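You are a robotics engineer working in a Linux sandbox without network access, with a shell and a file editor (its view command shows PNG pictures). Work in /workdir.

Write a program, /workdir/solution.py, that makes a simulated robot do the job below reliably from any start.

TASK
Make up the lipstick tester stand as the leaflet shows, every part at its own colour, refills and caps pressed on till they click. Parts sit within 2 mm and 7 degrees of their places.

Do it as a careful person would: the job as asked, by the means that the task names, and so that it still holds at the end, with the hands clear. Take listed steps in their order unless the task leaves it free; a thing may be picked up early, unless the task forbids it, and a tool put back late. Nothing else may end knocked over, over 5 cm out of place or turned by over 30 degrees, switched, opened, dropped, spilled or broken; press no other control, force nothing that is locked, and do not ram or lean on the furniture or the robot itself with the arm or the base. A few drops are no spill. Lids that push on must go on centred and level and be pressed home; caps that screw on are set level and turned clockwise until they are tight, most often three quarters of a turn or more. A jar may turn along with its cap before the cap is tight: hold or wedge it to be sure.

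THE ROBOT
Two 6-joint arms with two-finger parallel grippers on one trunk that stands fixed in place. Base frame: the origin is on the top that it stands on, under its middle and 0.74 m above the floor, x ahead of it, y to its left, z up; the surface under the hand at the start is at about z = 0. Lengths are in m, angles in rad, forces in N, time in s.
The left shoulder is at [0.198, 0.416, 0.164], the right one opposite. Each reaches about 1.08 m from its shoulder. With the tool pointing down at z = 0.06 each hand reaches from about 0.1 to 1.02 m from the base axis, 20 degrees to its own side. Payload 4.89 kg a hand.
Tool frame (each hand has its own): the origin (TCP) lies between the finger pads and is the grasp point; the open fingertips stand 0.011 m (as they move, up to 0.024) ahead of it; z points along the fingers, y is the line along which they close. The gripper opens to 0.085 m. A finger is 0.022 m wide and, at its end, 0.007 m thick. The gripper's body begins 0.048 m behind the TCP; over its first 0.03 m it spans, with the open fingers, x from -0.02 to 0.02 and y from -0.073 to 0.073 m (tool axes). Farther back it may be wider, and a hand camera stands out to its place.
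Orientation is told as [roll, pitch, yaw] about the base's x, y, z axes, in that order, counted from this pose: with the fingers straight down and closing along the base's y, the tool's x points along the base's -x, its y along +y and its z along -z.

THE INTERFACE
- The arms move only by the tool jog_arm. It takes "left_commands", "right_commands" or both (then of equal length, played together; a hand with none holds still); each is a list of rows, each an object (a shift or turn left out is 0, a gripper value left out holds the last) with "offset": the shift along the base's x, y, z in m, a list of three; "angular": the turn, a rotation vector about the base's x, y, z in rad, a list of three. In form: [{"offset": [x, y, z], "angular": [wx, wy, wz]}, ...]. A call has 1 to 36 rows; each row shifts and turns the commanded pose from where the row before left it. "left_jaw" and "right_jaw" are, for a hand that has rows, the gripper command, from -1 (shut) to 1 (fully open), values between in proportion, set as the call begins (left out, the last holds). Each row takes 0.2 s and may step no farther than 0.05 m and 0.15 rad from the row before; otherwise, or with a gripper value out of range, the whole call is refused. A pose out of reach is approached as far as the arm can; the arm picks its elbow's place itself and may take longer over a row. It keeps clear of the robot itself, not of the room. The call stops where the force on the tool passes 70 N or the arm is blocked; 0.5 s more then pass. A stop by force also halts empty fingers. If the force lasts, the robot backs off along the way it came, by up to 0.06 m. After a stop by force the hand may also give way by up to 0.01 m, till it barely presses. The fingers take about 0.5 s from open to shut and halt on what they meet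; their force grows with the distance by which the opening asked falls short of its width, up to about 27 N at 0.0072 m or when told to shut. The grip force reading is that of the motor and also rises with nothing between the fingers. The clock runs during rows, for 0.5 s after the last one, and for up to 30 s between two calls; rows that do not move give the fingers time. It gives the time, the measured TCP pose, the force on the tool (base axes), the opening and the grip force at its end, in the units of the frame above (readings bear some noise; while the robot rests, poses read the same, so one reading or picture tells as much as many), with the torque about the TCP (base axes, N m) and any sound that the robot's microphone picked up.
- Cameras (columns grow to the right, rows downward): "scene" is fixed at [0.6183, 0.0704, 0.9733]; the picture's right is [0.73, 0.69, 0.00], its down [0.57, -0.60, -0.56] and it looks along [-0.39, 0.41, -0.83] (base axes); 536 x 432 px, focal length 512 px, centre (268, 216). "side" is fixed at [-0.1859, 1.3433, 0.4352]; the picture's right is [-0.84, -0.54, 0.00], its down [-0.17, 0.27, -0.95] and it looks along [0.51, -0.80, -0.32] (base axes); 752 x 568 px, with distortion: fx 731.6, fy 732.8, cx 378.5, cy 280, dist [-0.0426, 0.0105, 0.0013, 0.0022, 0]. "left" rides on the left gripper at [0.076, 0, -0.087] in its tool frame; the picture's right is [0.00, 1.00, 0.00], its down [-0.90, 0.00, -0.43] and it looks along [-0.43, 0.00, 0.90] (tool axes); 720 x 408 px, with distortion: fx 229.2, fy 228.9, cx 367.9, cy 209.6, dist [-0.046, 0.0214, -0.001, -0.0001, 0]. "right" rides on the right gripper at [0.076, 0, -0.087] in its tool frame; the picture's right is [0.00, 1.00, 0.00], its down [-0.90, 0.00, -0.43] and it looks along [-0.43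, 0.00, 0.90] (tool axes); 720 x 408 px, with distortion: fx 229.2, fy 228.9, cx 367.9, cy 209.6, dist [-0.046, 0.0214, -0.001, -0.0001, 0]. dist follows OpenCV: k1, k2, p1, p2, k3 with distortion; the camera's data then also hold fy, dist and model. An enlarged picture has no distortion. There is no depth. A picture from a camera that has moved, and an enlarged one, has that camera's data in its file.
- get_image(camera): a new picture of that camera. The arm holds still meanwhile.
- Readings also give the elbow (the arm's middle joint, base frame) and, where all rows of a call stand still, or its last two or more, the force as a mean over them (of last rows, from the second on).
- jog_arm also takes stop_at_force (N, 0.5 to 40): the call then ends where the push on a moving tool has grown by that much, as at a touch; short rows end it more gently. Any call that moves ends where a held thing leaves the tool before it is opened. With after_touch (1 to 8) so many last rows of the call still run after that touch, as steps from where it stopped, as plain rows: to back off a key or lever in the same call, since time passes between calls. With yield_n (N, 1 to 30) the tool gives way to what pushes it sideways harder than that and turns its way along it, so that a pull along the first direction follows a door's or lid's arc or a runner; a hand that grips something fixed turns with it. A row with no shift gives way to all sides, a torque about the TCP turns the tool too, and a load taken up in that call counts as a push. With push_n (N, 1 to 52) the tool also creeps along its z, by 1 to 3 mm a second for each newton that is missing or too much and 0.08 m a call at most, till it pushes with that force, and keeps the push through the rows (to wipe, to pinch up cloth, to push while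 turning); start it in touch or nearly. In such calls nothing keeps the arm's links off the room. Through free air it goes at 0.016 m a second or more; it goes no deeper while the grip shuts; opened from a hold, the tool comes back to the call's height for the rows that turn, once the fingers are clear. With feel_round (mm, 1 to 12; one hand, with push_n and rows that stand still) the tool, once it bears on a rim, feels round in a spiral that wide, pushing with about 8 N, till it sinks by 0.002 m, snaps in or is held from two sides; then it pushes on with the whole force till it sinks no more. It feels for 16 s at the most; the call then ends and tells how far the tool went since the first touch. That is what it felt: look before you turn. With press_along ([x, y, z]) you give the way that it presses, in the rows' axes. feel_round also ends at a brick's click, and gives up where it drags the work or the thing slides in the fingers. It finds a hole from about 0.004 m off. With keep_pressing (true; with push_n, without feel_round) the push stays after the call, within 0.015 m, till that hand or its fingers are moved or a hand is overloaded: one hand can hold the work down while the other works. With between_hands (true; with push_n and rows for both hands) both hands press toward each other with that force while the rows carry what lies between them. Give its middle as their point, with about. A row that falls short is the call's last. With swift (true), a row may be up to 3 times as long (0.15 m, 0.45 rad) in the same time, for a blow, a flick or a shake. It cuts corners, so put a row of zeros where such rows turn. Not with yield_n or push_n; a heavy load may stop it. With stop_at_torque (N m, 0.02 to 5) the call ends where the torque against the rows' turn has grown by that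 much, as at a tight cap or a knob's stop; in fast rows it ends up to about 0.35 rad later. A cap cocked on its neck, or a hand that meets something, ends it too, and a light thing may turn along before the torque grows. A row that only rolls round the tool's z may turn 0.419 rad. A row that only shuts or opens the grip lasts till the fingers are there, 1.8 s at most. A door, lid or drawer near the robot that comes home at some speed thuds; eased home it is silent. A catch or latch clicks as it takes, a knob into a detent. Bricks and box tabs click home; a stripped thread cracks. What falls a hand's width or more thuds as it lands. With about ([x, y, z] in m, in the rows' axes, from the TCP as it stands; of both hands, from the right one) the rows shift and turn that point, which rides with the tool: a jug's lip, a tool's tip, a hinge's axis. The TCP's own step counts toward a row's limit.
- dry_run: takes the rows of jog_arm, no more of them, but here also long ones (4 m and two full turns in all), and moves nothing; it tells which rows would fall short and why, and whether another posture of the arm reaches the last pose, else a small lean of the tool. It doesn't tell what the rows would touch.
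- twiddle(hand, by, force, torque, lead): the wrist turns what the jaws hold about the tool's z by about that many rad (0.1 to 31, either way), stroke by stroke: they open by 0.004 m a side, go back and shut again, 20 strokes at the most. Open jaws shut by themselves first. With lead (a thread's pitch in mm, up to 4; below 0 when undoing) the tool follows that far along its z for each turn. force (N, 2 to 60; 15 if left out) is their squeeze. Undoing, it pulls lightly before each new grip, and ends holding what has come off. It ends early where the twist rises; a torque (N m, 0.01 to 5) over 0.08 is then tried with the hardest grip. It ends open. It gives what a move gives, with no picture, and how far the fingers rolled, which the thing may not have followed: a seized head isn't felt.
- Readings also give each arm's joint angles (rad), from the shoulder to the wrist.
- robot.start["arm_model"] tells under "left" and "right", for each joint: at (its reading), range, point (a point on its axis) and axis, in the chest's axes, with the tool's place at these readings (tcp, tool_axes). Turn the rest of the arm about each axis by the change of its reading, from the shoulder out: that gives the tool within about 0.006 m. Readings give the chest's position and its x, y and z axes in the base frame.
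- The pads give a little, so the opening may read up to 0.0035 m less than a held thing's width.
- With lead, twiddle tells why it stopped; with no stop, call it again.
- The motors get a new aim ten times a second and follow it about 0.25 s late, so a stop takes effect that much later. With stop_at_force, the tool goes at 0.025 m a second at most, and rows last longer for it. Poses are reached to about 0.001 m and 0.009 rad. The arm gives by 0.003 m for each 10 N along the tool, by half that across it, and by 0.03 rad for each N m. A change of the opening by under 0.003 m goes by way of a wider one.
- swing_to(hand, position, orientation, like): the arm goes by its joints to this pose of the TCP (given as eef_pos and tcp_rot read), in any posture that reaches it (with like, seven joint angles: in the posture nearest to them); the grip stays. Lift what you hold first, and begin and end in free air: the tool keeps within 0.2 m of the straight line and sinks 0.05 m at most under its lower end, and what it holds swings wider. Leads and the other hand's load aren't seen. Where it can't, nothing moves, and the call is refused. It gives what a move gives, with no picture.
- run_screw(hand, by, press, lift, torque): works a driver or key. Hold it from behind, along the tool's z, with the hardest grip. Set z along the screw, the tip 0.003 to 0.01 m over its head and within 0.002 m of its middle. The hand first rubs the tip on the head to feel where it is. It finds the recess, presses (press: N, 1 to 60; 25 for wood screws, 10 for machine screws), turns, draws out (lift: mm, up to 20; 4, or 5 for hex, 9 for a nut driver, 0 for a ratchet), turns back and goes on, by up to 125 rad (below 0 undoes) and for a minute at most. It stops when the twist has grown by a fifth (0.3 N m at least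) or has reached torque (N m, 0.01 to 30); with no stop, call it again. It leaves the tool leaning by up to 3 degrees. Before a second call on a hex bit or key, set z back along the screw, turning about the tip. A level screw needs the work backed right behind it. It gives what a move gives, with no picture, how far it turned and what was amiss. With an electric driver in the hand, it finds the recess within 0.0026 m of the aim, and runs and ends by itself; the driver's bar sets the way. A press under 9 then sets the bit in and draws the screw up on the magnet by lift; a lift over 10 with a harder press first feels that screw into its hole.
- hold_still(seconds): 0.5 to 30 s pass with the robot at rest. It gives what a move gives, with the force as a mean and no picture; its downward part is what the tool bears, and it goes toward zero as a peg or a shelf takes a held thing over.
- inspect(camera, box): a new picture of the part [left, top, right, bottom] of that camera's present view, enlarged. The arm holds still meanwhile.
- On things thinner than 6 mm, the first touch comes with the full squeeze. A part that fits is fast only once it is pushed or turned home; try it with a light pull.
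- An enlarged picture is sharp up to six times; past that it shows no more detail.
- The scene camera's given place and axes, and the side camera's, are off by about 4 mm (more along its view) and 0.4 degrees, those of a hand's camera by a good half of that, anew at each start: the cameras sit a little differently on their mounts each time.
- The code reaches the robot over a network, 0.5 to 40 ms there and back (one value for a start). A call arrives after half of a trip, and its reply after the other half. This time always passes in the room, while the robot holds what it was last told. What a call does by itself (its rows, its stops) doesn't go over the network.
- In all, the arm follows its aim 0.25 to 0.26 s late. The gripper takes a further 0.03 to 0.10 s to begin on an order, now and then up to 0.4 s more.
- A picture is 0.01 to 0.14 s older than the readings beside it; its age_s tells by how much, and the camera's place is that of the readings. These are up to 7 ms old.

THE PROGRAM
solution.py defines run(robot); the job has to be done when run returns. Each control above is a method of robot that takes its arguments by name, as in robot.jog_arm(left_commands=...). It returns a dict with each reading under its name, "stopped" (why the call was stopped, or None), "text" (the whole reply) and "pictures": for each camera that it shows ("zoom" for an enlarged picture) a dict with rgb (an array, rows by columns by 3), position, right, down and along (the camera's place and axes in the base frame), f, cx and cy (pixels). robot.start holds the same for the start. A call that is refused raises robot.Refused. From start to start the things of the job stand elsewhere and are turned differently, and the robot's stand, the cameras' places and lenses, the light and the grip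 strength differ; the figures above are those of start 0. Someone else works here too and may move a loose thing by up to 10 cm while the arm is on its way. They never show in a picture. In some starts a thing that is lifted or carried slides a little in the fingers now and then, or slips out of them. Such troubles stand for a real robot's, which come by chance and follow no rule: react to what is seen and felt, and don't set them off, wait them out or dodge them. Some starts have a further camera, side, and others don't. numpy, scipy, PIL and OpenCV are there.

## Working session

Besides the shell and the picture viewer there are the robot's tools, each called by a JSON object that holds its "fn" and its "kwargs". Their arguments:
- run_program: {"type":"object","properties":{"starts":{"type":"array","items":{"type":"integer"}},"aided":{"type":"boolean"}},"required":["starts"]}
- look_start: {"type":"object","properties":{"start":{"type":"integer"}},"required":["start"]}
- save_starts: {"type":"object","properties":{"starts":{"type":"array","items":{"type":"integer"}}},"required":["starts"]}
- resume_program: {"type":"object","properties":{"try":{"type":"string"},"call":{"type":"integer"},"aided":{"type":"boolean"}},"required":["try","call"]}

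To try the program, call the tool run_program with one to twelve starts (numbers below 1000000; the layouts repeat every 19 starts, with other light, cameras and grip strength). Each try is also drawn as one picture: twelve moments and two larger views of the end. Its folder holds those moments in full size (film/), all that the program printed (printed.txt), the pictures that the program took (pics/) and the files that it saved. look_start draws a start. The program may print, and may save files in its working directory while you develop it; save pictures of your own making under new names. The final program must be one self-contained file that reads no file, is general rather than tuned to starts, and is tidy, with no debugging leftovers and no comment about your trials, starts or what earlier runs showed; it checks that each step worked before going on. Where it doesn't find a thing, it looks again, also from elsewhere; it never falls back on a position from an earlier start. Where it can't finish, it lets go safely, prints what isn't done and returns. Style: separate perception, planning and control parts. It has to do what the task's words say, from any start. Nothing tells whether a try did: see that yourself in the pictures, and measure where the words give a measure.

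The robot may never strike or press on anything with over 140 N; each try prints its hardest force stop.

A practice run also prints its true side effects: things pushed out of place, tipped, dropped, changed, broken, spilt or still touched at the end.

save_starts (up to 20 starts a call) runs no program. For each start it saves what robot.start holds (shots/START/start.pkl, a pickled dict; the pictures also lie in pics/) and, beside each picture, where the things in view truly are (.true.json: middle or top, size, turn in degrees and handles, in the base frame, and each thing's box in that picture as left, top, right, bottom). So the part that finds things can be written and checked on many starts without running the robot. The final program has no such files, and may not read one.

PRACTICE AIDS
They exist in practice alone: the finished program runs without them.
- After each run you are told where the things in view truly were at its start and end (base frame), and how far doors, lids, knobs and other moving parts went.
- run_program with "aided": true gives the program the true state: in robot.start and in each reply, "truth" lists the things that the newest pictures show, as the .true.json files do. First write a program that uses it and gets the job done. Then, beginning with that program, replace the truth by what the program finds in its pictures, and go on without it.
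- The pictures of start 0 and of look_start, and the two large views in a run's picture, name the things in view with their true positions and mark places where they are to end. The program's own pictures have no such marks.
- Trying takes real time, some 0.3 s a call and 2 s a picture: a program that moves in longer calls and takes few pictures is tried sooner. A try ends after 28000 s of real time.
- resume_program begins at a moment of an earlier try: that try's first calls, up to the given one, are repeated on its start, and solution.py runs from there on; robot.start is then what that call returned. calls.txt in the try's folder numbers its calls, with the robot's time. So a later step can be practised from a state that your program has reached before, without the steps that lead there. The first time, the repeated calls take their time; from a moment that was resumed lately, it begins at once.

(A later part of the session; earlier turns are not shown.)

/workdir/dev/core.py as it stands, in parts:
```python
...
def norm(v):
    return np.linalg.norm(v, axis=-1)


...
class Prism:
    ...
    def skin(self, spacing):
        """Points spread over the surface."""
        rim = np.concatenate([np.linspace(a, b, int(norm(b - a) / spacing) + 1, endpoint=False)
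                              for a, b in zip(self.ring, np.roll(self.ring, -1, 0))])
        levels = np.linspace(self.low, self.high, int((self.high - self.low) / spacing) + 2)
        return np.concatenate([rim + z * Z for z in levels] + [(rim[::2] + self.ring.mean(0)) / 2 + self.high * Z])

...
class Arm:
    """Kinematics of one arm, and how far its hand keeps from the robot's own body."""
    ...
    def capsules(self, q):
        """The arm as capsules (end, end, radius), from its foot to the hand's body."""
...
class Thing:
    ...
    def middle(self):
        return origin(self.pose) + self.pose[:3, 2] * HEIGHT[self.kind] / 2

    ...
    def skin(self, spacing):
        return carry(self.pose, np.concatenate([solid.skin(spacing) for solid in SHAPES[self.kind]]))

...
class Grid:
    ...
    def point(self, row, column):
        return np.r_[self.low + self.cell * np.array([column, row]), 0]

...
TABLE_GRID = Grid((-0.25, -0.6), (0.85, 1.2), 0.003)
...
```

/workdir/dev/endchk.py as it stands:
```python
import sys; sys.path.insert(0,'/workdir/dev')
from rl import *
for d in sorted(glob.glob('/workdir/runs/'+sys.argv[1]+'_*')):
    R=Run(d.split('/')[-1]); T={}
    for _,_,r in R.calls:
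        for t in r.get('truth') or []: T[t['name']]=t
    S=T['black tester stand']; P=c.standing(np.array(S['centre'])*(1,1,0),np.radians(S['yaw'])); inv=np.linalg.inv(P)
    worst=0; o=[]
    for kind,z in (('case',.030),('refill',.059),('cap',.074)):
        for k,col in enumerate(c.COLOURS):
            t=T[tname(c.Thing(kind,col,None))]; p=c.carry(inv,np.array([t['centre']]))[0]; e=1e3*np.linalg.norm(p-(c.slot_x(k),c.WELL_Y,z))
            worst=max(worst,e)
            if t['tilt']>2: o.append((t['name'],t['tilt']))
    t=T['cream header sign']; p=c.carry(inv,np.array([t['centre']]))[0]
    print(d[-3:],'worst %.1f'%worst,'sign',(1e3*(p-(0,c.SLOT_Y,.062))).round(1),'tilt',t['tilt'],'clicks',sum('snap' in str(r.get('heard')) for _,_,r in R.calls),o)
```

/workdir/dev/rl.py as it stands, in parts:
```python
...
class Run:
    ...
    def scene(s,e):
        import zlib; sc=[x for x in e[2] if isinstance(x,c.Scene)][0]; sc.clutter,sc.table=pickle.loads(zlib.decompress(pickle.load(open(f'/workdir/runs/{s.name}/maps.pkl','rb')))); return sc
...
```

{"fn": "run_program", "kwargs": {"starts": [227,228,229,230,231,232,233,234,235,236,237,238], "aided": true}}

```text
start 227: the program ran to its end; ended at 647 s after 366 calls; force stops 0; side effects: none; picture: runs/040_start227/film.png
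truly, at the start (base frame, m): black tester stand middle [0.259, 0.584, 0.013], turned 6.0 degrees; red lipstick case middle [0.156, 0.799, 0.018], turned 45.0 degrees; orange lipstick case middle [0.205, 0.693, 0.018], turned -4.0 degrees; pink lipstick case middle [0.325, 0.876, 0.018], turned 86.0 degrees; purple lipstick case middle [0.435, 0.704, 0.018], turned 178.0 degrees; cream header sign middle [0.394, 0.33, 0.055], turned -97.0 degrees; red lipstick refill middle [0.288, 0.242, 0.031], turned 180.0 degrees; red-topped cap middle [0.314, 0.708, 0.024], turned -129.0 degrees; orange lipstick refill middle [0.041, 0.553, 0.009], turned -132.0 degrees; orange-topped cap middle [0.397, 0.864, 0.024], turned -151.0 degrees; pink lipstick refill middle [0.306, 0.361, 0.039], turned -75.0 degrees; pink-topped cap middle [0.261, 0.793, 0.024], turned 4.0 degrees; purple lipstick refill middle [0.293, 0.408, 0.039], turned -75.0 degrees; purple-topped cap middle [0.358, 0.805, 0.024], turned 98.0 degrees; spray pump middle [0.355, 0.13, 0.057], turned -90.0 degrees; leaflet middle [0.639, 0.025, 0.133], turned -90.0 degrees
truly, at the end (base frame, m): black tester stand middle [0.259, 0.584, 0.013], turned 6.0 degrees; red lipstick case middle [0.192, 0.564, 0.03], turned -83.0 degrees; orange lipstick case middle [0.238, 0.569, 0.03], turned 6.0 degrees; pink lipstick case middle [0.284, 0.574, 0.03], turned 96.0 degrees; purple lipstick case middle [0.329, 0.58, 0.03], turned -174.0 degrees; cream header sign middle [0.255, 0.62, 0.062], turned 6.0 degrees; red lipstick refill middle [0.192, 0.564, 0.059], turned 142.0 degrees; red-topped cap middle [0.192, 0.564, 0.074], turned 72.0 degrees; orange lipstick refill middle [0.238, 0.569, 0.059], turned -130.0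 degrees; orange-topped cap middle [0.238, 0.569, 0.074], turned -114.0 degrees; pink lipstick refill middle [0.284, 0.574, 0.059], turned -55.0 degrees; pink-topped cap middle [0.284, 0.574, 0.074], turned 43.0 degrees; purple lipstick refill middle [0.329, 0.58, 0.059], turned -23.0 degrees; purple-topped cap middle [0.329, 0.58, 0.074], turned -75.0 degrees; refill holder middle [0.277, 0.379, 0.014], turned -74.0 degrees; slotted sign holder middle [0.394, 0.33, 0.009], turned -97.0 degrees
#61 96s TROUBLE the part is not where it was
#206 359s feel_round 
#254 442s feel_round 
The tester stand is made up.
#366 647s end cpu 56 rss 235

start 228: the program ran to its end; ended at 652 s after 372 calls; force stops 0; side effects: none; picture: runs/040_start228/film.png
truly, at the start (base frame, m): black tester stand middle [0.293, 0.58, 0.013], turned -105.0 degrees; red lipstick case middle [0.135, 0.521, 0.018], turned 45.0 degrees; orange lipstick case middle [0.313, 0.858, 0.018], turned 140.0 degrees; pink lipstick case middle [0.297, 0.797, 0.018], turned -73.0 degrees; purple lipstick case middle [0.44, 0.567, 0.018], turned -23.0 degrees; cream header sign middle [0.434, 0.323, 0.055], turned -88.0 degrees; red lipstick refill middle [0.107, 0.288, 0.031], turned -58.0 degrees; red-topped cap middle [0.427, 0.835, 0.024], turned 105.0 degrees; orange lipstick refill middle [0.051, 0.268, 0.009], turned -17.0 degrees; orange-topped cap middle [0.47, 0.665, 0.024], turned 40.0 degrees; pink lipstick refill middle [0.368, 0.187, 0.031], turned 2.0 degrees; pink-topped cap middle [0.371, 0.779, 0.024], turned 117.0 degrees; purple lipstick refill middle [0.368, 0.258, 0.031], turned -164.0 degrees; purple-topped cap middle [0.306, 0.736, 0.024], turned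 80.0 degrees; spray pump middle [0.355, 0.08, 0.057], turned -90.0 degrees; pump holder middle [0.355, 0.08, 0.041], turned -90.0 degrees
truly, at the end (base frame, m): black tester stand middle [0.293, 0.58, 0.013], turned -105.0 degrees; red lipstick case middle [0.299, 0.65, 0.03], turned 75.0 degrees; orange lipstick case middle [0.287, 0.606, 0.03], turned -105.0 degrees; pink lipstick case middle [0.275, 0.561, 0.03], turned -105.0 degrees; purple lipstick case middle [0.265, 0.517, 0.03], turned -15.0 degrees; cream header sign middle [0.328, 0.57, 0.062], turned -105.0 degrees; red lipstick refill middle [0.299, 0.65, 0.059], turned 93.0 degrees; red-topped cap middle [0.299, 0.65, 0.074], turned -179.0 degrees; orange lipstick refill middle [0.287, 0.606, 0.059], turned -101.0 degrees; orange-topped cap middle [0.287, 0.606, 0.074], turned 86.0 degrees; pink lipstick refill middle [0.275, 0.561, 0.059], turned 32.0 degrees; pink-topped cap middle [0.275, 0.561, 0.074], turned 148.0 degrees; purple lipstick refill middle [0.265, 0.517, 0.059], turned -164.0 degrees; purple-topped cap middle [0.265, 0.517, 0.074], turned -115.0 degrees; leaflet middle [0.62, 0.546, 0.133], turned -93.0 degrees; slotted sign holder middle [0.433, 0.323, 0.009], turned -88.0 degrees
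#81 128s feel_round 
The tester stand is made up.
#372 652s end cpu 47 rss 242

start 229: the program ran to its end; ended at 729 s after 385 calls; force stops 0; side effects: none; picture: runs/040_start229/film.png
truly, at the start (base frame, m): black tester stand middle [0.169, 0.206, 0.013], turned 155.0 degrees; red lipstick case middle [0.326, 0.302, 0.018], turned 3.0 degrees; orange lipstick case middle [0.158, 0.388, 0.018], turned 45.0 degrees; pink lipstick case middle [0.454, 0.155, 0.018], turned -40.0 degrees; purple lipstick case middle [0.226, 0.005, 0.018], turned 1.0 degrees; cream header sign middle [0.445, -0.237, 0.055], turned -100.0 degrees; red lipstick refill middle [0.062, -0.119, 0.031], turned 87.0 degrees; red-topped cap middle [0.331, 0.441, 0.024], turned 120.0 degrees; orange lipstick refill middle [0.281, 0.002, 0.031], turned 100.0 degrees; orange-topped cap middle [0.319, 0.195, 0.024], turned 169.0 degrees; pink lipstick refill middle [0.248, -0.246, 0.039], turned -86.0 degrees; pink-topped cap middle [0.465, 0.268, 0.024], turned 12.0 degrees; purple lipstick refill middle [0.141, -0.014, 0.031], turned -162.0 degrees; purple-topped cap middle [0.369, 0.188, 0.024], turned -29.0 degrees; leaflet middle [0.639, -0.475, 0.133], turned -90.0 degrees; slotted sign holder middle [0.445, -0.237, 0.009], turned -100.0 degrees
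truly, at the end (base frame, m): black tester stand middle [0.168, 0.206, 0.013], turned 155.0 degrees; red lipstick case middle [0.235, 0.187, 0.03], turned -25.0 degrees; orange lipstick case middle [0.194, 0.206, 0.03], turned 65.0 degrees; pink lipstick case middle [0.152, 0.226, 0.03], turned 65.0 degrees; purple lipstick case middle [0.111, 0.246, 0.03], turned -115.0 degrees; cream header sign middle [0.152, 0.174, 0.062], turned 155.0 degrees; red lipstick refill middle [0.235, 0.187, 0.059], turned 31.0 degrees; red-topped cap middle [0.235, 0.187, 0.074], turned -10.0 degrees; orange lipstick refill middle [0.194, 0.206, 0.059], turned 15.0 degrees; orange-topped cap middle [0.194, 0.206, 0.074], turned 20.0 degrees; pink lipstick refill middle [0.152, 0.226, 0.059], turned 114.0 degrees; pink-topped cap middle [0.152, 0.226, 0.074], turned 78.0 degrees; purple lipstick refill middle [0.111, 0.246, 0.059], turned 173.0 degrees; purple-topped cap middle [0.111, 0.246, 0.074], turned 66.0 degrees
#51 85s feel_round 
#311 559s TROUBLE the part is not where it was
The tester stand is made up.
#385 728s end cpu 62 rss 256

start 230: the program ran to its end; ended at 648 s after 363 calls; force stops 0; side effects: none; picture: runs/040_start230/film.png
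truly, at the start (base frame, m): black tester stand middle [0.2, 0.66, 0.013], turned 49.0 degrees; red lipstick case middle [0.343, 0.789, 0.018], turned -35.0 degrees; orange lipstick case middle [0.336, 0.611, 0.018], turned -157.0 degrees; pink lipstick case middle [0.34, 0.896, 0.018], turned 80.0 degrees; purple lipstick case middle [0.252, 0.799, 0.018], turned -28.0 degrees; cream header sign middle [0.406, 0.318, 0.055], turned -88.0 degrees; red lipstick refill middle [0.159, 0.222, 0.031], turned 78.0 degrees; red-topped cap middle [0.403, 0.76, 0.024], turned 116.0 degrees; orange lipstick refill middle [0.259, 0.352, 0.031], turned 114.0 degrees; orange-topped cap middle [0.367, 0.718, 0.024], turned 100.0 degrees; pink lipstick refill middle [0.262, 0.186, 0.031], turned 94.0 degrees; pink-topped cap middle [0.47, 0.636, 0.024], turned 172.0 degrees; purple lipstick refill middle [0.326, 0.383, 0.031], turned 151.0 degrees; purple-topped cap middle [0.417, 0.685, 0.024], turned 170.0 degrees; spray pump middle [0.355, 0.08, 0.057], turned -90.0 degrees; pump holder middle [0.355, 0.08, 0.041], turned -90.0 degrees
truly, at the end (base frame, m): black tester stand middle [0.199, 0.654, 0.013], turned 49.0 degrees; red lipstick case middle [0.164, 0.595, 0.03], turned -131.0 degrees; orange lipstick case middle [0.194, 0.629, 0.03], turned -131.0 degrees; pink lipstick case middle [0.223, 0.664, 0.03], turned 140.0 degrees; purple lipstick case middle [0.253, 0.699, 0.03], turned -131.0 degrees; cream header sign middle [0.172, 0.678, 0.062], turned 49.0 degrees; red lipstick refill middle [0.164, 0.595, 0.059], turned -172.0 degrees; red-topped cap middle [0.164, 0.595, 0.074], turned -29.0 degrees; orange lipstick refill middle [0.194, 0.629, 0.059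], turned 133.0 degrees; orange-topped cap middle [0.194, 0.629, 0.074], turned 104.0 degrees; pink lipstick refill middle [0.223, 0.664, 0.059], turned 97.0 degrees; pink-topped cap middle [0.223, 0.664, 0.074], turned -109.0 degrees; purple lipstick refill middle [0.253, 0.699, 0.059], turned -176.0 degrees; purple-topped cap middle [0.253, 0.699, 0.074], turned -153.0 degrees
#74 115s feel_round 
The tester stand is made up.
#363 648s end cpu 52 rss 235

start 231: the program ran to its end; ended at 710 s after 396 calls; force stops 0; side effects: none; picture: runs/040_start231/film.png
truly, at the start (base frame, m): black tester stand middle [0.197, 0.692, 0.013], turned -77.0 degrees; red lipstick case middle [0.403, 0.529, 0.018], turned -145.0 degrees; orange lipstick case middle [0.465, 0.729, 0.018], turned -101.0 degrees; pink lipstick case middle [0.322, 0.538, 0.018], turned -146.0 degrees; purple lipstick case middle [0.377, 0.636, 0.018], turned -70.0 degrees; cream header sign middle [0.424, 0.254, 0.055], turned -53.0 degrees; red-topped cap middle [0.307, 0.867, 0.024], turned -73.0 degrees; orange lipstick refill middle [0.173, 0.467, 0.031], turned -73.0 degrees; orange-topped cap middle [0.454, 0.791, 0.024], turned 106.0 degrees; pink lipstick refill middle [0.28, 0.241, 0.031], turned -112.0 degrees; pink-topped cap middle [0.362, 0.756, 0.024], turned -82.0 degrees; purple lipstick refill middle [0.21, 0.407, 0.031], turned 152.0 degrees; purple-topped cap middle [0.383, 0.797, 0.024], turned -70.0 degrees; leaflet middle [0.639, 0.025, 0.133], turned -90.0 degrees; spray pump middle [0.355, 0.13, 0.057], turned -90.0 degrees; pump holder middle [0.355, 0.13, 0.041], turned -90.0 degrees
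truly, at the end (base frame, m): black tester stand middle [0.197, 0.692, 0.013], turned -77.0 degrees; red lipstick case middle [0.17, 0.757, 0.03], turned -77.0 degrees; orange lipstick case middle [0.18, 0.712, 0.03], turned 13.0 degrees; pink lipstick case middle [0.191, 0.667, 0.03], turned -167.0 degrees; purple lipstick case middle [0.201, 0.623, 0.03], turned -167.0 degrees; cream header sign middle [0.232, 0.7, 0.062], turned 103.0 degrees; red lipstick refill middle [0.17, 0.757, 0.059], turned 40.0 degrees; red-topped cap middle [0.17, 0.757, 0.074], turned 0.0 degrees; orange lipstick refill middle [0.18, 0.712, 0.059], turned 16.0 degrees; orange-topped cap middle [0.18, 0.712, 0.074], turned -76.0 degrees; pink lipstick refill middle [0.191, 0.667, 0.059], turned -85.0 degrees; pink-topped cap middle [0.191, 0.667, 0.074], turned -24.0 degrees; purple lipstick refill middle [0.201, 0.623, 0.059], turned -170.0 degrees; purple-topped cap middle [0.201, 0.623, 0.074], turned -47.0 degrees; refill holder middle [0.26, 0.32, 0.014], turned -90.0 degrees
#40 56s TROUBLE the part is not where it was
#105 195s feel_round 
#303 530s feel_round 
#348 606s TROUBLE the part is not in the fingers
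The tester stand is made up.
#396 710s end cpu 68 rss 244

start 232: the program ran to its end; ended at 587 s after 350 calls; force stops 0; side effects: none; picture: runs/040_start232/film.png
truly, at the start (base frame, m): black tester stand middle [0.265, 0.585, 0.013], turned -153.0 degrees; red lipstick case middle [0.313, 0.736, 0.018], turned 140.0 degrees; orange lipstick case middle [0.235, 0.806, 0.018], turned 153.0 degrees; pink lipstick case middle [0.46, 0.723, 0.018], turned -179.0 degrees; purple lipstick case middle [0.288, 0.8, 0.018], turned 19.0 degrees; cream header sign middle [0.43, 0.289, 0.055], turned -95.0 degrees; red lipstick refill middle [0.256, 0.247, 0.031], turned -122.0 degrees; red-topped cap middle [0.325, 0.931, 0.024], turned -122.0 degrees; orange lipstick refill middle [0.201, 0.435, 0.038], turned -132.0 degrees; orange-topped cap middle [0.266, 0.877, 0.024], turned -68.0 degrees; pink lipstick refill middle [0.332, 0.281, 0.031], turned -78.0 degrees; pink-topped cap middle [0.442, 0.851, 0.024], turned -69.0 degrees; purple lipstick refill middle [0.367, 0.401, 0.031], turned -11.0 degrees; purple-topped cap middle [0.382, 0.72, 0.024], turned -124.0 degrees; spray pump middle [0.355, 0.13, 0.057], turned -90.0 degrees; pump holder middle [0.355, 0.13, 0.041], turned -90.0 degrees
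truly, at the end (base frame, m): black tester stand middle [0.265, 0.585, 0.013], turned -153.0 degrees; red lipstick case middle [0.321, 0.627, 0.03], turned 117.0 degrees; orange lipstick case middle [0.28, 0.606, 0.03], turned 117.0 degrees; pink lipstick case middle [0.24, 0.586, 0.03], turned 27.0 degrees; purple lipstick case middle [0.198, 0.564, 0.03], turned -153.0 degrees; cream header sign middle [0.282, 0.553, 0.062], turned 27.0 degrees; red lipstick refill middle [0.321, 0.627, 0.059], turned 11.0 degrees; red-topped cap middle [0.321, 0.627, 0.074], turned -109.0 degrees; orange lipstick refill middle [0.28, 0.606, 0.059], turned -133.0 degrees; orange-topped cap middle [0.28, 0.606, 0.074], turned -145.0 degrees; pink lipstick refill middle [0.24, 0.586, 0.059], turned 69.0 degrees; pink-topped cap middle [0.24, 0.586, 0.074], turned -13.0 degrees; purple lipstick refill middle [0.198, 0.564, 0.059], turned 47.0 degrees; purple-topped cap middle [0.198, 0.564, 0.074], turned 82.0 degrees; refill holder middle [0.241, 0.376, 0.014], turned -112.0 degrees; leaflet middle [0.61, 0.533, 0.133], turned -85.0 degrees
#230 381s feel_round 
#274 452s feel_round 
#296 490s feel_round 
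The tester stand is made up.
#350 587s end cpu 41 rss 235

start 233: the program ran to its end; ended at 568 s after 335 calls; force stops 0; side effects: none; picture: runs/040_start233/film.png
truly, at the start (base frame, m): black tester stand middle [0.228, 0.116, 0.013], turned -97.0 degrees; red lipstick case middle [0.357, 0.246, 0.018], turned -84.0 degrees; orange lipstick case middle [0.366, 0.172, 0.018], turned -39.0 degrees; pink lipstick case middle [0.306, 0.323, 0.018], turned -92.0 degrees; purple lipstick case middle [0.225, 0.335, 0.018], turned -47.0 degrees; cream header sign middle [0.377, -0.228, 0.055], turned -80.0 degrees; red lipstick refill middle [0.138, -0.117, 0.031], turned -93.0 degrees; red-topped cap middle [0.304, 0.411, 0.024], turned -36.0 degrees; orange lipstick refill middle [0.111, -0.055, 0.031], turned -26.0 degrees; orange-topped cap middle [0.443, 0.367, 0.024], turned 64.0 degrees; pink lipstick refill middle [0.291, -0.252, 0.039], turned -98.0 degrees; pink-topped cap middle [0.385, 0.328, 0.024], turned 15.0 degrees; purple lipstick refill middle [0.195, -0.076, 0.031], turned -14.0 degrees; purple-topped cap middle [0.469, 0.194, 0.024], turned 28.0 degrees; leaflet middle [0.615, 0.133, 0.133], turned -85.0 degrees; slotted sign holder middle [0.377, -0.228, 0.009], turned -80.0 degrees
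truly, at the end (base frame, m): black tester stand middle [0.228, 0.116, 0.013], turned -97.0 degrees; red lipstick case middle [0.224, 0.186, 0.03], turned 173.0 degrees; orange lipstick case middle [0.219, 0.14, 0.03], turned 84.0 degrees; pink lipstick case middle [0.214, 0.094, 0.03], turned 83.0 degrees; purple lipstick case middle [0.208, 0.049, 0.03], turned -96.0 degrees; cream header sign middle [0.263, 0.112, 0.062], turned -97.0 degrees; red lipstick refill middle [0.224, 0.186, 0.059], turned -86.0 degrees; red-topped cap middle [0.224, 0.186, 0.074], turned 3.0 degrees; orange lipstick refill middle [0.219, 0.14, 0.059], turned -93.0 degrees; orange-topped cap middle [0.219, 0.14, 0.074], turned 42.0 degrees; pink lipstick refill middle [0.214, 0.094, 0.059], turned -46.0 degrees; pink-topped cap middle [0.214, 0.094, 0.074], turned -111.0 degrees; purple lipstick refill middle [0.208, 0.049, 0.059], turned -5.0 degrees; purple-topped cap middle [0.208, 0.049, 0.074], turned -68.0 degrees; refill holder middle [0.271, -0.225, 0.014], turned -98.0 degrees; leaflet middle [0.615, 0.133, 0.133], turned -85.0 degrees
truly, parts that move: panel lamp button slides from 0 (shut) to 3 (open) mm: -0 at the start, -0 to -0 on the way, -0 at the end
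The tester stand is made up.
#335 568s end cpu 42 rss 256

start 234: the program ran to its end; ended at 610 s after 360 calls; force stops 0; side effects: none; picture: runs/040_start234/film.png
truly, at the start (base frame, m): black tester stand middle [0.217, 0.594, 0.013], turned -94.0 degrees; red lipstick case middle [0.388, 0.581, 0.018], turned 91.0 degrees; orange lipstick case middle [0.349, 0.692, 0.018], turned -62.0 degrees; pink lipstick case middle [0.225, 0.817, 0.018], turned -70.0 degrees; purple lipstick case middle [0.242, 0.926, 0.018], turned -109.0 degrees; cream header sign middle [0.378, 0.282, 0.055], turned -85.0 degrees; red lipstick refill middle [0.129, 0.208, 0.031], turned -122.0 degrees; red-topped cap middle [0.361, 0.932, 0.024], turned 88.0 degrees; orange lipstick refill middle [0.192, 0.346, 0.01], turned -163.0 degrees; orange-topped cap middle [0.401, 0.835, 0.024], turned 89.0 degrees; pink lipstick refill middle [0.32, 0.263, 0.031], turned -3.0 degrees; pink-topped cap middle [0.293, 0.752, 0.024], turned 88.0 degrees; purple lipstick refill middle [0.295, 0.379, 0.039], turned -87.0 degrees; purple-topped cap middle [0.444, 0.665, 0.024], turned 49.0 degrees; spray pump middle [0.355, 0.13, 0.057], turned -90.0 degrees; pump holder middle [0.355, 0.13, 0.041], turned -90.0 degrees
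truly, at the end (base frame, m): black tester stand middle [0.217, 0.594, 0.013], turned -94.0 degrees; red lipstick case middle [0.211, 0.664, 0.03], turned 86.0 degrees; orange lipstick case middle [0.207, 0.619, 0.03], turned -4.0 degrees; pink lipstick case middle [0.203, 0.573, 0.03], turned -4.0 degrees; purple lipstick case middle [0.201, 0.527, 0.03], turned -94.0 degrees; cream header sign middle [0.254, 0.591, 0.062], turned -94.0 degrees; red lipstick refill middle [0.211, 0.664, 0.059], turned -6.0 degrees; red-topped cap middle [0.211, 0.664, 0.074], turned 174.0 degrees; orange lipstick refill middle [0.207, 0.619, 0.059], turned -74.0 degrees; orange-topped cap middle [0.207, 0.619, 0.074], turned -140.0 degrees; pink lipstick refill middle [0.203, 0.573, 0.059], turned -157.0 degrees; pink-topped cap middle [0.203, 0.573, 0.074], turned 129.0 degrees; purple lipstick refill middle [0.201, 0.527, 0.059], turned -62.0 degrees; purple-topped cap middle [0.201, 0.527, 0.074], turned -75.0 degrees; refill holder middle [0.272, 0.354, 0.014], turned -87.0 degrees; leaflet middle [0.604, 0.504, 0.133], turned -89.0 degrees
The tester stand is made up.
#360 610s end cpu 45 rss 236

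start 235: the program ran to its end; ended at 790 s after 419 calls; force stops 0; side effects: none; picture: runs/040_start235/film.png
truly, at the start (base frame, m): black tester stand middle [0.289, 0.63, 0.013], turned 1.0 degrees; red lipstick case middle [0.355, 0.888, 0.018], turned -10.0 degrees; orange lipstick case middle [0.48, 0.561, 0.018], turned -136.0 degrees; pink lipstick case middle [0.295, 0.806, 0.018], turned 34.0 degrees; purple lipstick case middle [0.228, 0.772, 0.018], turned -51.0 degrees; cream header sign middle [0.414, 0.37, 0.055], turned -111.0 degrees; red lipstick refill middle [0.14, 0.3, 0.031], turned -109.0 degrees; red-topped cap middle [0.478, 0.918, 0.024], turned 40.0 degrees; orange lipstick refill middle [0.193, 0.454, 0.031], turned -76.0 degrees; orange-topped cap middle [0.461, 0.755, 0.024], turned -98.0 degrees; pink lipstick refill middle [0.338, 0.385, 0.031], turned 76.0 degrees; pink-topped cap middle [0.34, 0.789, 0.024], turned -12.0 degrees; purple lipstick refill middle [0.29, 0.395, 0.031], turned -150.0 degrees; purple-topped cap middle [0.408, 0.816, 0.024], turned 13.0 degrees; spray pump middle [0.355, 0.13, 0.057], turned -90.0 degrees; pump holder middle [0.355, 0.13, 0.041], turned -90.0 degrees
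truly, at the end (base frame, m): black tester stand middle [0.287, 0.626, 0.013], turned 1.0 degrees; red lipstick case middle [0.218, 0.612, 0.03], turned 91.0 degrees; orange lipstick case middle [0.264, 0.614, 0.03], turned 1.0 degrees; pink lipstick case middle [0.31, 0.614, 0.03], turned -89.0 degrees; purple lipstick case middle [0.356, 0.615, 0.03], turned -89.0 degrees; cream header sign middle [0.287, 0.662, 0.062], turned 1.0 degrees; red lipstick refill middle [0.218, 0.612, 0.059], turned 25.0 degrees; red-topped cap middle [0.218, 0.612, 0.074], turned -1.0 degrees; orange lipstick refill middle [0.264, 0.614, 0.059], turned -58.0 degrees; orange-topped cap middle [0.264, 0.614, 0.074], turned 82.0 degrees; pink lipstick refill middle [0.31, 0.614, 0.059], turned 78.0 degrees; pink-topped cap middle [0.31, 0.614, 0.074], turned -62.0 degrees; purple lipstick refill middle [0.356, 0.615, 0.059], turned 166.0 degrees; purple-topped cap middle [0.356, 0.615, 0.074], turned 14.0 degrees; leaflet middle [0.629, 0.624, 0.133], turned -92.0 degrees; slotted sign holder middle [0.414, 0.37, 0.009], turned -111.0 degrees
#73 115s feel_round 
#95 165s feel_round 
#224 401s TROUBLE the part is not in the fingers
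#259 480s feel_round 
#298 552s TROUBLE the part is not in the fingers
The tester stand is made up.
#419 790s end cpu 65 rss 235

start 236: the program ran to its end; ended at 668 s after 376 calls; force stops 0; side effects: none; picture: runs/040_start236/film.png
truly, at the start (base frame, m): black tester stand middle [0.288, 0.567, 0.013], turned -27.0 degrees; red lipstick case middle [0.159, 0.841, 0.018], turned 76.0 degrees; orange lipstick case middle [0.279, 0.739, 0.018], turned 42.0 degrees; pink lipstick case middle [0.233, 0.78, 0.018], turned 81.0 degrees; purple lipstick case middle [0.271, 0.692, 0.018], turned 46.0 degrees; cream header sign middle [0.36, 0.329, 0.055], turned -93.0 degrees; red lipstick refill middle [0.172, 0.171, 0.031], turned 55.0 degrees; red-topped cap middle [0.299, 0.817, 0.024], turned -102.0 degrees; orange lipstick refill middle [0.158, 0.266, 0.009], turned -134.0 degrees; orange-topped cap middle [0.303, 0.859, 0.024], turned -57.0 degrees; pink lipstick refill middle [0.283, 0.308, 0.039], turned -75.0 degrees; pink-topped cap middle [0.364, 0.766, 0.024], turned 161.0 degrees; purple lipstick refill middle [0.271, 0.354, 0.039], turned -75.0 degrees; purple-topped cap middle [0.376, 0.71, 0.024], turned -104.0 degrees; spray pump middle [0.355, 0.08, 0.057], turned -90.0 degrees; pump holder middle [0.355, 0.08, 0.041], turned -90.0 degrees
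truly, at the end (base frame, m): black tester stand middle [0.288, 0.567, 0.013], turned -27.0 degrees; red lipstick case middle [0.221, 0.587, 0.03], turned 153.0 degrees; orange lipstick case middle [0.262, 0.567, 0.03], turned 153.0 degrees; pink lipstick case middle [0.303, 0.545, 0.03], turned 63.0 degrees; purple lipstick case middle [0.344, 0.525, 0.03], turned 153.0 degrees; cream header sign middle [0.305, 0.599, 0.062], turned -27.0 degrees; red lipstick refill middle [0.221, 0.587, 0.059], turned -77.0 degrees; red-topped cap middle [0.221, 0.587, 0.074], turned 111.0 degrees; orange lipstick refill middle [0.262, 0.567, 0.059], turned -166.0 degrees; orange-topped cap middle [0.262, 0.567, 0.074], turned 50.0 degrees; pink lipstick refill middle [0.303, 0.545, 0.059], turned -57.0 degrees; pink-topped cap middle [0.303, 0.545, 0.074], turned 28.0 degrees; purple lipstick refill middle [0.344, 0.525, 0.059], turned -72.0 degrees; purple-topped cap middle [0.344, 0.525, 0.074], turned -131.0 degrees; refill holder middle [0.253, 0.323, 0.014], turned -75.0 degrees; slotted sign holder middle [0.359, 0.329, 0.009], turned -92.0 degrees
#131 215s feel_round 
The tester stand is made up.
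#376 668s end cpu 51 rss 235

start 237: the program ran to its end; ended at 585 s after 345 calls; force stops 0; side effects: none; picture: runs/040_start237/film.png
truly, at the start (base frame, m): black tester stand middle [0.278, 0.521, 0.013], turned -178.0 degrees; red lipstick case middle [0.111, 0.655, 0.018], turned -138.0 degrees; orange lipstick case middle [0.443, 0.672, 0.018], turned 91.0 degrees; pink lipstick case middle [0.234, 0.724, 0.018], turned 41.0 degrees; purple lipstick case middle [0.368, 0.824, 0.018], turned -16.0 degrees; cream header sign middle [0.367, 0.316, 0.055], turned -90.0 degrees; red lipstick refill middle [0.151, 0.26, 0.031], turned -61.0 degrees; red-topped cap middle [0.288, 0.868, 0.024], turned -108.0 degrees; orange lipstick refill middle [0.243, 0.409, 0.031], turned 128.0 degrees; orange-topped cap middle [0.404, 0.87, 0.024], turned -138.0 degrees; pink lipstick refill middle [0.278, 0.253, 0.039], turned -103.0 degrees; pink-topped cap middle [0.338, 0.632, 0.024], turned 176.0 degrees; purple lipstick refill middle [0.294, 0.396, 0.031], turned -165.0 degrees; purple-topped cap middle [0.285, 0.7, 0.024], turned -151.0 degrees; leaflet middle [0.639, 0.025, 0.133], turned -90.0 degrees; spray pump middle [0.355, 0.13, 0.057], turned -90.0 degrees
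truly, at the end (base frame, m): black tester stand middle [0.278, 0.521, 0.013], turned -178.0 degrees; red lipstick case middle [0.347, 0.536, 0.03], turned -178.0 degrees; orange lipstick case middle [0.3, 0.534, 0.03], turned 92.0 degrees; pink lipstick case middle [0.254, 0.533, 0.03], turned 92.0 degrees; purple lipstick case middle [0.209, 0.531, 0.03], turned 92.0 degrees; cream header sign middle [0.279, 0.485, 0.062], turned 1.0 degrees; red lipstick refill middle [0.347, 0.536, 0.059], turned -30.0 degrees; red-topped cap middle [0.347, 0.536, 0.074], turned -122.0 degrees; orange lipstick refill middle [0.3, 0.534, 0.059], turned 129.0 degrees; orange-topped cap middle [0.3, 0.534, 0.074], turned 105.0 degrees; pink lipstick refill middle [0.254, 0.533, 0.059], turned -41.0 degrees; pink-topped cap middle [0.254, 0.533, 0.074], turned -92.0 degrees; purple lipstick refill middle [0.209, 0.531, 0.059], turned -103.0 degrees; purple-topped cap middle [0.209, 0.531, 0.074], turned 16.0 degrees; slotted sign holder middle [0.367, 0.316, 0.009], turned -90.0 degrees; refill holder middle [0.26, 0.281, 0.014], turned -103.0 degrees
#299 499s feel_round 
The tester stand is made up.
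#345 585s end cpu 41 rss 235

start 238: the program ran to its end; ended at 652 s after 359 calls; force stops 0; side effects: none; picture: runs/040_start238/film.png
truly, at the start (base frame, m): black tester stand middle [0.183, 0.663, 0.013], turned -57.0 degrees; red lipstick case middle [0.3, 0.822, 0.018], turned 141.0 degrees; orange lipstick case middle [0.477, 0.929, 0.018], turned -123.0 degrees; pink lipstick case middle [0.223, 0.847, 0.018], turned -56.0 degrees; purple lipstick case middle [0.185, 0.457, 0.018], turned 85.0 degrees; cream header sign middle [0.412, 0.288, 0.055], turned -87.0 degrees; red lipstick refill middle [0.257, 0.257, 0.039], turned -90.0 degrees; red-topped cap middle [0.397, 0.881, 0.024], turned -101.0 degrees; orange lipstick refill middle [0.181, 0.316, 0.009], turned 53.0 degrees; orange-topped cap middle [0.326, 0.876, 0.024], turned 56.0 degrees; pink lipstick refill middle [0.305, 0.257, 0.039], turned -90.0 degrees; pink-topped cap middle [0.359, 0.749, 0.024], turned 34.0 degrees; purple lipstick refill middle [0.312, 0.506, 0.031], turned 45.0 degrees; purple-topped cap middle [0.416, 0.607, 0.024], turned 9.0 degrees; spray pump middle [0.355, 0.13, 0.057], turned -90.0 degrees; pump holder middle [0.355, 0.13, 0.041], turned -90.0 degrees
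truly, at the end (base frame, m): black tester stand middle [0.185, 0.663, 0.013], turned -57.0 degrees; red lipstick case middle [0.137, 0.715, 0.03], turned -147.0 degrees; orange lipstick case middle [0.163, 0.677, 0.03], turned 33.0 degrees; pink lipstick case middle [0.188, 0.638, 0.03], turned -57.0 degrees; purple lipstick case middle [0.212, 0.599, 0.03], turned 123.0 degrees; cream header sign middle [0.216, 0.683, 0.062], turned -57.0 degrees; red lipstick refill middle [0.137, 0.715, 0.059], turned 123.0 degrees; red-topped cap middle [0.137, 0.715, 0.074], turned 11.0 degrees; orange lipstick refill middle [0.163, 0.677, 0.059], turned -25.0 degrees; orange-topped cap middle [0.163, 0.677, 0.074], turned 149.0 degrees; pink lipstick refill middle [0.188, 0.638, 0.059], turned 18.0 degrees; pink-topped cap middle [0.188, 0.638, 0.074], turned 81.0 degrees; purple lipstick refill middle [0.212, 0.599, 0.059], turned 63.0 degrees; purple-topped cap middle [0.212, 0.599, 0.074], turned -79.0 degrees; leaflet middle [0.576, 0.604, 0.133], turned -87.0 degrees; refill holder middle [0.282, 0.281, 0.014], turned -90.0 degrees
#87 149s feel_round 
#109 186s feel_round 
#291 517s feel_round 
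The tester stand is made up.
#359 652s end cpu 47 rss 235
```

```bash
cd /workdir && OMP_NUM_THREADS=1 python3 dev/endchk.py 040 | awk '{printf "%s:%s ", $1,$3}'; echo; sed -n 60,158p src/e_map.py; cd dev && cat > w5.py <<'EOF'
from rl import *
L={}
for d in sorted(glob.glob('/workdir/runs/0[34][890]_*')):
    n=int(d.split('start')[1])
    if n%19 in L: continue
    R=Run(d.split('/')[-1]); T={}
    for _,_,r in [(0,0,R.start)]+R.calls[:36]:
        for t in r.get('truth') or []: T.setdefault(t['name'],t)
    e=[e for e in R.events if any(isinstance(x,c.Scene) for x in e[2])][0]
    L[n%19]=(T,R.name)
pickle.dump(L,open('layouts.pkl','wb'))
for k in sorted(L):
    T=L[k][0]; off=T['spray pump']['centre'][1]-0.13 if 'spray pump' in T else 9
    print(k,L[k][1],'off %.2f'%off,[n for n in T if not any(w in n for w in('lipstick','cap','tester stand','header sign'))][:0],T['black tester stand']['centre'][:2],T['refill holder']['centre'][:2] if 'refill holder' in T else None)
EOF
OMP_NUM_THREADS=1 python3 w5.py
```

```text
227:1.0 228:1.5 229:1.2 230:1.5 231:0.9 232:1.2 233:1.0 234:1.3 235:0.8 236:0.9 237:1.0 238:1.4 
        off_table = ~cv2.dilate(np.uint8(table), disc(0.003)).astype(bool)
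        inward = cv2.distanceTransform(np.uint8((blocked > 0) | off_table), cv2.DIST_L2, 3) * TABLE_GRID.cell
        hull = np.where(free.any(0), LEVELS[free.argmax(0)], np.minimum(LEVELS[-1] + TALL_SLOPE * inward, TALLEST))
        labels, _ = ndimage.label(blocked)
        board = (blocked > 0) & (np.bincount(labels.ravel())[labels] * TABLE_GRID.cell ** 2 > BOARD_AREA)
        front = ndimage.grey_closing(np.where(board.any(1), board.argmax(1), board.shape[1]), 41)
        behind = (np.arange(board.shape[1]) - front[:, None]) * TABLE_GRID.cell
        hull = np.where(board & (behind > -0.007), np.minimum(hull, 0.015 + TALL_SLOPE * behind), hull) * blocked
        for rows in range(-9, 10):
            aslant = behind.take(np.arange(len(behind)) + rows, 0, mode="clip")
            shaded = aslant > 4 * abs(rows) * TABLE_GRID.cell
            hull = np.maximum(hull, np.minimum(TALL_SLOPE * aslant, TALLEST) * shaded)
        walls = np.arange(TABLE_GRID.shape[1]) > np.percentile(np.nonzero(table)[1], 99.9) + 0.02 / TABLE_GRID.cell
        return cv2.dilate(np.float32(hull + WALL * walls), disc(0.003)), table


@dataclass
class Scene:
    """All that is known of the table: the stand with the parts seated in it, the loose parts and the clutter."""
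    stand: Thing
    colours: list
    carving: Clutter
    rack: Thing = None
    clutter: np.ndarray = None
    table: np.ndarray = None
    holder: Thing = None
    loose: dict = field(default_factory=dict)
    seated: set = field(default_factory=set)
    rejected: list = field(default_factory=list)
    searched: list = field(default_factory=list)

    @property
    def edge_row(self):
        """The row of cells along the table's left edge."""
        return np.flatnonzero(self.table.sum(1) > 50).max()

    def on_table(self, point, margin):
        """Whether some table is known to lie this near to a point."""
        return self.table[footprint(point + circle(margin, 12))].any()

    def seat(self, kind, colour):
        """A part as it stands when it is home."""
        x, y = (0, SLOT_Y) if kind == "sign" else (slot_x(self.colours.index(colour)), WELL_Y)
        return Thing(kind, colour, self.stand.pose @ frame((x, y, SEAT[kind])))

    def fixtures(self):
        return [self.stand] + [self.seat(*key) for key in sorted(self.seated)]

    def supports(self):
        return [thing for thing in (self.stand, self.rack) if thing]

    def over_seat(self, part):
        """Whether a part stands in its seat, home or not."""
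        offset = origin(part.pose) - origin(self.seat(*part.key).pose)
        return norm(offset[:2]) < 0.003 and offset[2] < MOUTH[part.kind] - SEAT[part.kind] - 0.004 and part.tilt < 0.085

    def topmost(self):
        """The seated parts that have no other seated on them."""
        above = {"case": "refill", "refill": "cap"}
        return [(kind, colour) for kind, colour in sorted(self.seated) if (above.get(kind), colour) not in self.seated]

    def carve(self, views):
        """Takes views into the map of the clutter; later ones can only lower it."""
        for view in views:
            self.carving.add(view, [thing for thing in self.things() if thing.kind not in ("sign", "holder")])
        heights, table = self.carving.maps(self.holder)
        if self.clutter is None:
            self.clutter, self.table = heights, table
        self.clutter = np.minimum(self.clutter, heights)

    def clear(self, thing):
        """Drops what was taken for clutter in the place of a thing."""
        if self.clutter is not None:
            self.clutter[cv2.dilate(np.uint8(footprint(thing.corners)), disc(0.012)) > 0] = 0

    def could_rest(self, part):
        """Whether a part stands or lies by itself, or else has something known to lean on."""
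        if part.kind == "refill" or abs(np.sin(2 * part.tilt)) < 0.15:
            return True
        return self.relief(part.key)[cv2.dilate(np.uint8(footprint(part.corners)), disc(0.006)) > 0].max(initial=0) > 0

    def is_news(self, part):
        """Whether a part is seen well, and either in a new place or better than before."""
        known = self.loose.get(part.key)
        return part.score > 0.5 and (not known or norm(part.middle - known.middle) > 0.012 or part.score > known.score + 0.05)

    def note(self, parts):
        """Takes in loose parts that new views show."""
        for part in parts:
            if part.key not in self.loose:
                self.clear(part)
            self.loose[part.key] = part
            if part.kind == "sign" and abs(origin(part.pose)[2] - SIGN_FOOT) < 0.002 and part.tilt < 0.1:
                self.holder = Thing("holder", "", standing(origin(part.pose) * (1, 1, 0), bearing(part.pose[:3, 0])))

    def note_rack(self, rack):
        if rack:
            self.rack = rack
            self.clear(rack)Traceback (most recent call last):
  File "/workdir/dev/w5.py", line 6, in <module>
    R=Run(d.split('/')[-1]); T={}
  File "/workdir/dev/rl.py", line 14, in __init__
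    d=pickle.load(open(glob.glob(f'/workdir/runs/{name}*/rec.pkl')[0] if not name[-1].isdigit() else f'/workdir/runs/{name}/rec.pkl','rb')); s.calls,s.start=d['calls'],d['start']; s.events=unplain(d['events'])
                  ~~~~^^^^^^^^^^^^^^^^^^^^^^^^^^^^^^^^^^^^^^^^^^^^^^^^^^^^^^^^^^^^^^^^^^^^^^^^^^^^^^^^^^^^^^^^^^^^^^^^^^^^^^^^^^^^^^^^^^^^
FileNotFoundError: [Errno 2] No such file or directory: '/workdir/runs/030_start150/rec.pkl'
```

```bash
cd /workdir/dev && cat > w5.py <<'EOF'
from rl import *
L={}
for d in sorted(glob.glob('/workdir/runs/03[89]_*')+glob.glob('/workdir/runs/040_*')):
    n=int(d.split('start')[1])
    if n%19 in L: continue
    R=Run(d.split('/')[-1])
    e=[e for e in R.events if any(isinstance(x,c.Scene) for x in e[2])][0]
    e=[x for x in R.events if any(isinstance(y,c.Scene) and len(y.loose)>=13 for y in x[2])][0]
    sc=R.scene(e); sc.carving=None
    idle=c.Arm('right',R.start); q=np.array([r for _,_,r in R.calls if 'right_joint angles' in r][3]['right_joint angles'])[c.Arm.JOINTS]
    L[n%19]=(sc,c.Arm('left',R.start),c.TRUNK+idle.capsules(q))
pickle.dump(L,open('layouts.pkl','wb'))
np.set_printoptions(precision=2,suppress=True,linewidth=200)
for k in sorted(L):
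    sc,arm,_=L[k]; b=arm.base
    edge=c.TABLE_GRID.point(sc.edge_row,0)[1]
    parts=[p for p in sc.loose.values() if p.kind!='sign']
    gp=min(np.linalg.norm((p.middle-o.middle)[:2]) for p in parts for o in parts if p is not o)
    gs=min(np.linalg.norm((p.middle-sc.stand.skin(0.005))[:,:2],axis=1).min() for p in parts)
    print(k,'edge %.2f'%edge,'stand',sc.stand.middle[:2],'st-base %.3f'%np.linalg.norm((sc.stand.skin(0.005)-b)[:,:2],axis=1).min(),'part-base %.3f'%min(np.linalg.norm((p.middle-b)[:2]) for p in parts),'pp %.3f ps %.3f'%(gp,gs),'rack',sc.rack.middle[:2] if sc.rack else None, 'sign-base %.3f'%np.linalg.norm((sc.loose[c.SIGN].skin(0.005)-b)[:,:2],axis=1).min())
EOF
OMP_NUM_THREADS=1 python3 w5.py
```

```text
0 edge 0.93 stand [0.29 0.58] st-base 0.177 part-base 0.126 pp 0.059 ps 0.055 rack [0.26 0.27] sign-base 0.371
1 edge 0.50 stand [0.17 0.21] st-base 0.131 part-base 0.102 pp 0.051 ps 0.041 rack [ 0.22 -0.22] sign-base 0.706
2 edge 0.93 stand [0.2  0.66] st-base 0.173 part-base 0.211 pp 0.055 ps 0.040 rack [0.26 0.27] sign-base 0.343
3 edge 0.98 stand [0.2  0.69] st-base 0.197 part-base 0.121 pp 0.047 ps 0.086 rack [0.26 0.32] sign-base 0.338
4 edge 0.98 stand [0.27 0.58] st-base 0.158 part-base 0.142 pp 0.053 ps 0.059 rack [0.24 0.38] sign-base 0.380
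5 edge 0.49 stand [0.23 0.12] st-base 0.237 part-base 0.186 pp 0.068 ps 0.077 rack [ 0.27 -0.22] sign-base 0.653
6 edge 0.98 stand [0.22 0.6 ] st-base 0.127 part-base 0.151 pp 0.082 ps 0.064 rack [0.27 0.35] sign-base 0.317
7 edge 0.98 stand [0.29 0.63] st-base 0.203 part-base 0.137 pp 0.049 ps 0.092 rack [0.26 0.32] sign-base 0.347
8 edge 0.93 stand [0.29 0.57] st-base 0.188 part-base 0.183 pp 0.043 ps 0.053 rack [0.25 0.33] sign-base 0.302
9 edge 0.98 stand [0.28 0.52] st-base 0.129 part-base 0.183 pp 0.053 ps 0.059 rack [0.26 0.28] sign-base 0.309
10 edge 0.98 stand [0.18 0.66] st-base 0.189 part-base 0.130 pp 0.048 ps 0.090 rack [0.28 0.28] sign-base 0.351
11 edge 0.97 stand [0.25 0.66] st-base 0.222 part-base 0.171 pp 0.049 ps 0.077 rack [0.26 0.32] sign-base 0.397
12 edge 0.98 stand [0.27 0.55] st-base 0.138 part-base 0.126 pp 0.054 ps 0.094 rack [0.26 0.32] sign-base 0.313
13 edge 0.98 stand [0.24 0.66] st-base 0.196 part-base 0.158 pp 0.047 ps 0.050 rack [0.16 0.29] sign-base 0.334
14 edge 0.98 stand [0.29 0.64] st-base 0.207 part-base 0.117 pp 0.057 ps 0.046 rack [0.26 0.32] sign-base 0.313
15 edge 0.98 stand [0.14 0.69] st-base 0.188 part-base 0.175 pp 0.053 ps 0.082 rack [0.17 0.3 ] sign-base 0.347
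16 edge 0.98 stand [0.3  0.65] st-base 0.244 part-base 0.154 pp 0.084 ps 0.052 rack [0.26 0.36] sign-base 0.422
17 edge 0.93 stand [0.25 0.61] st-base 0.172 part-base 0.126 pp 0.045 ps 0.044 rack [0.27 0.22] sign-base 0.399
18 edge 0.98 stand [0.26 0.58] st-base 0.147 part-base 0.134 pp 0.048 ps 0.065 rack [0.28 0.38] sign-base 0.341
```

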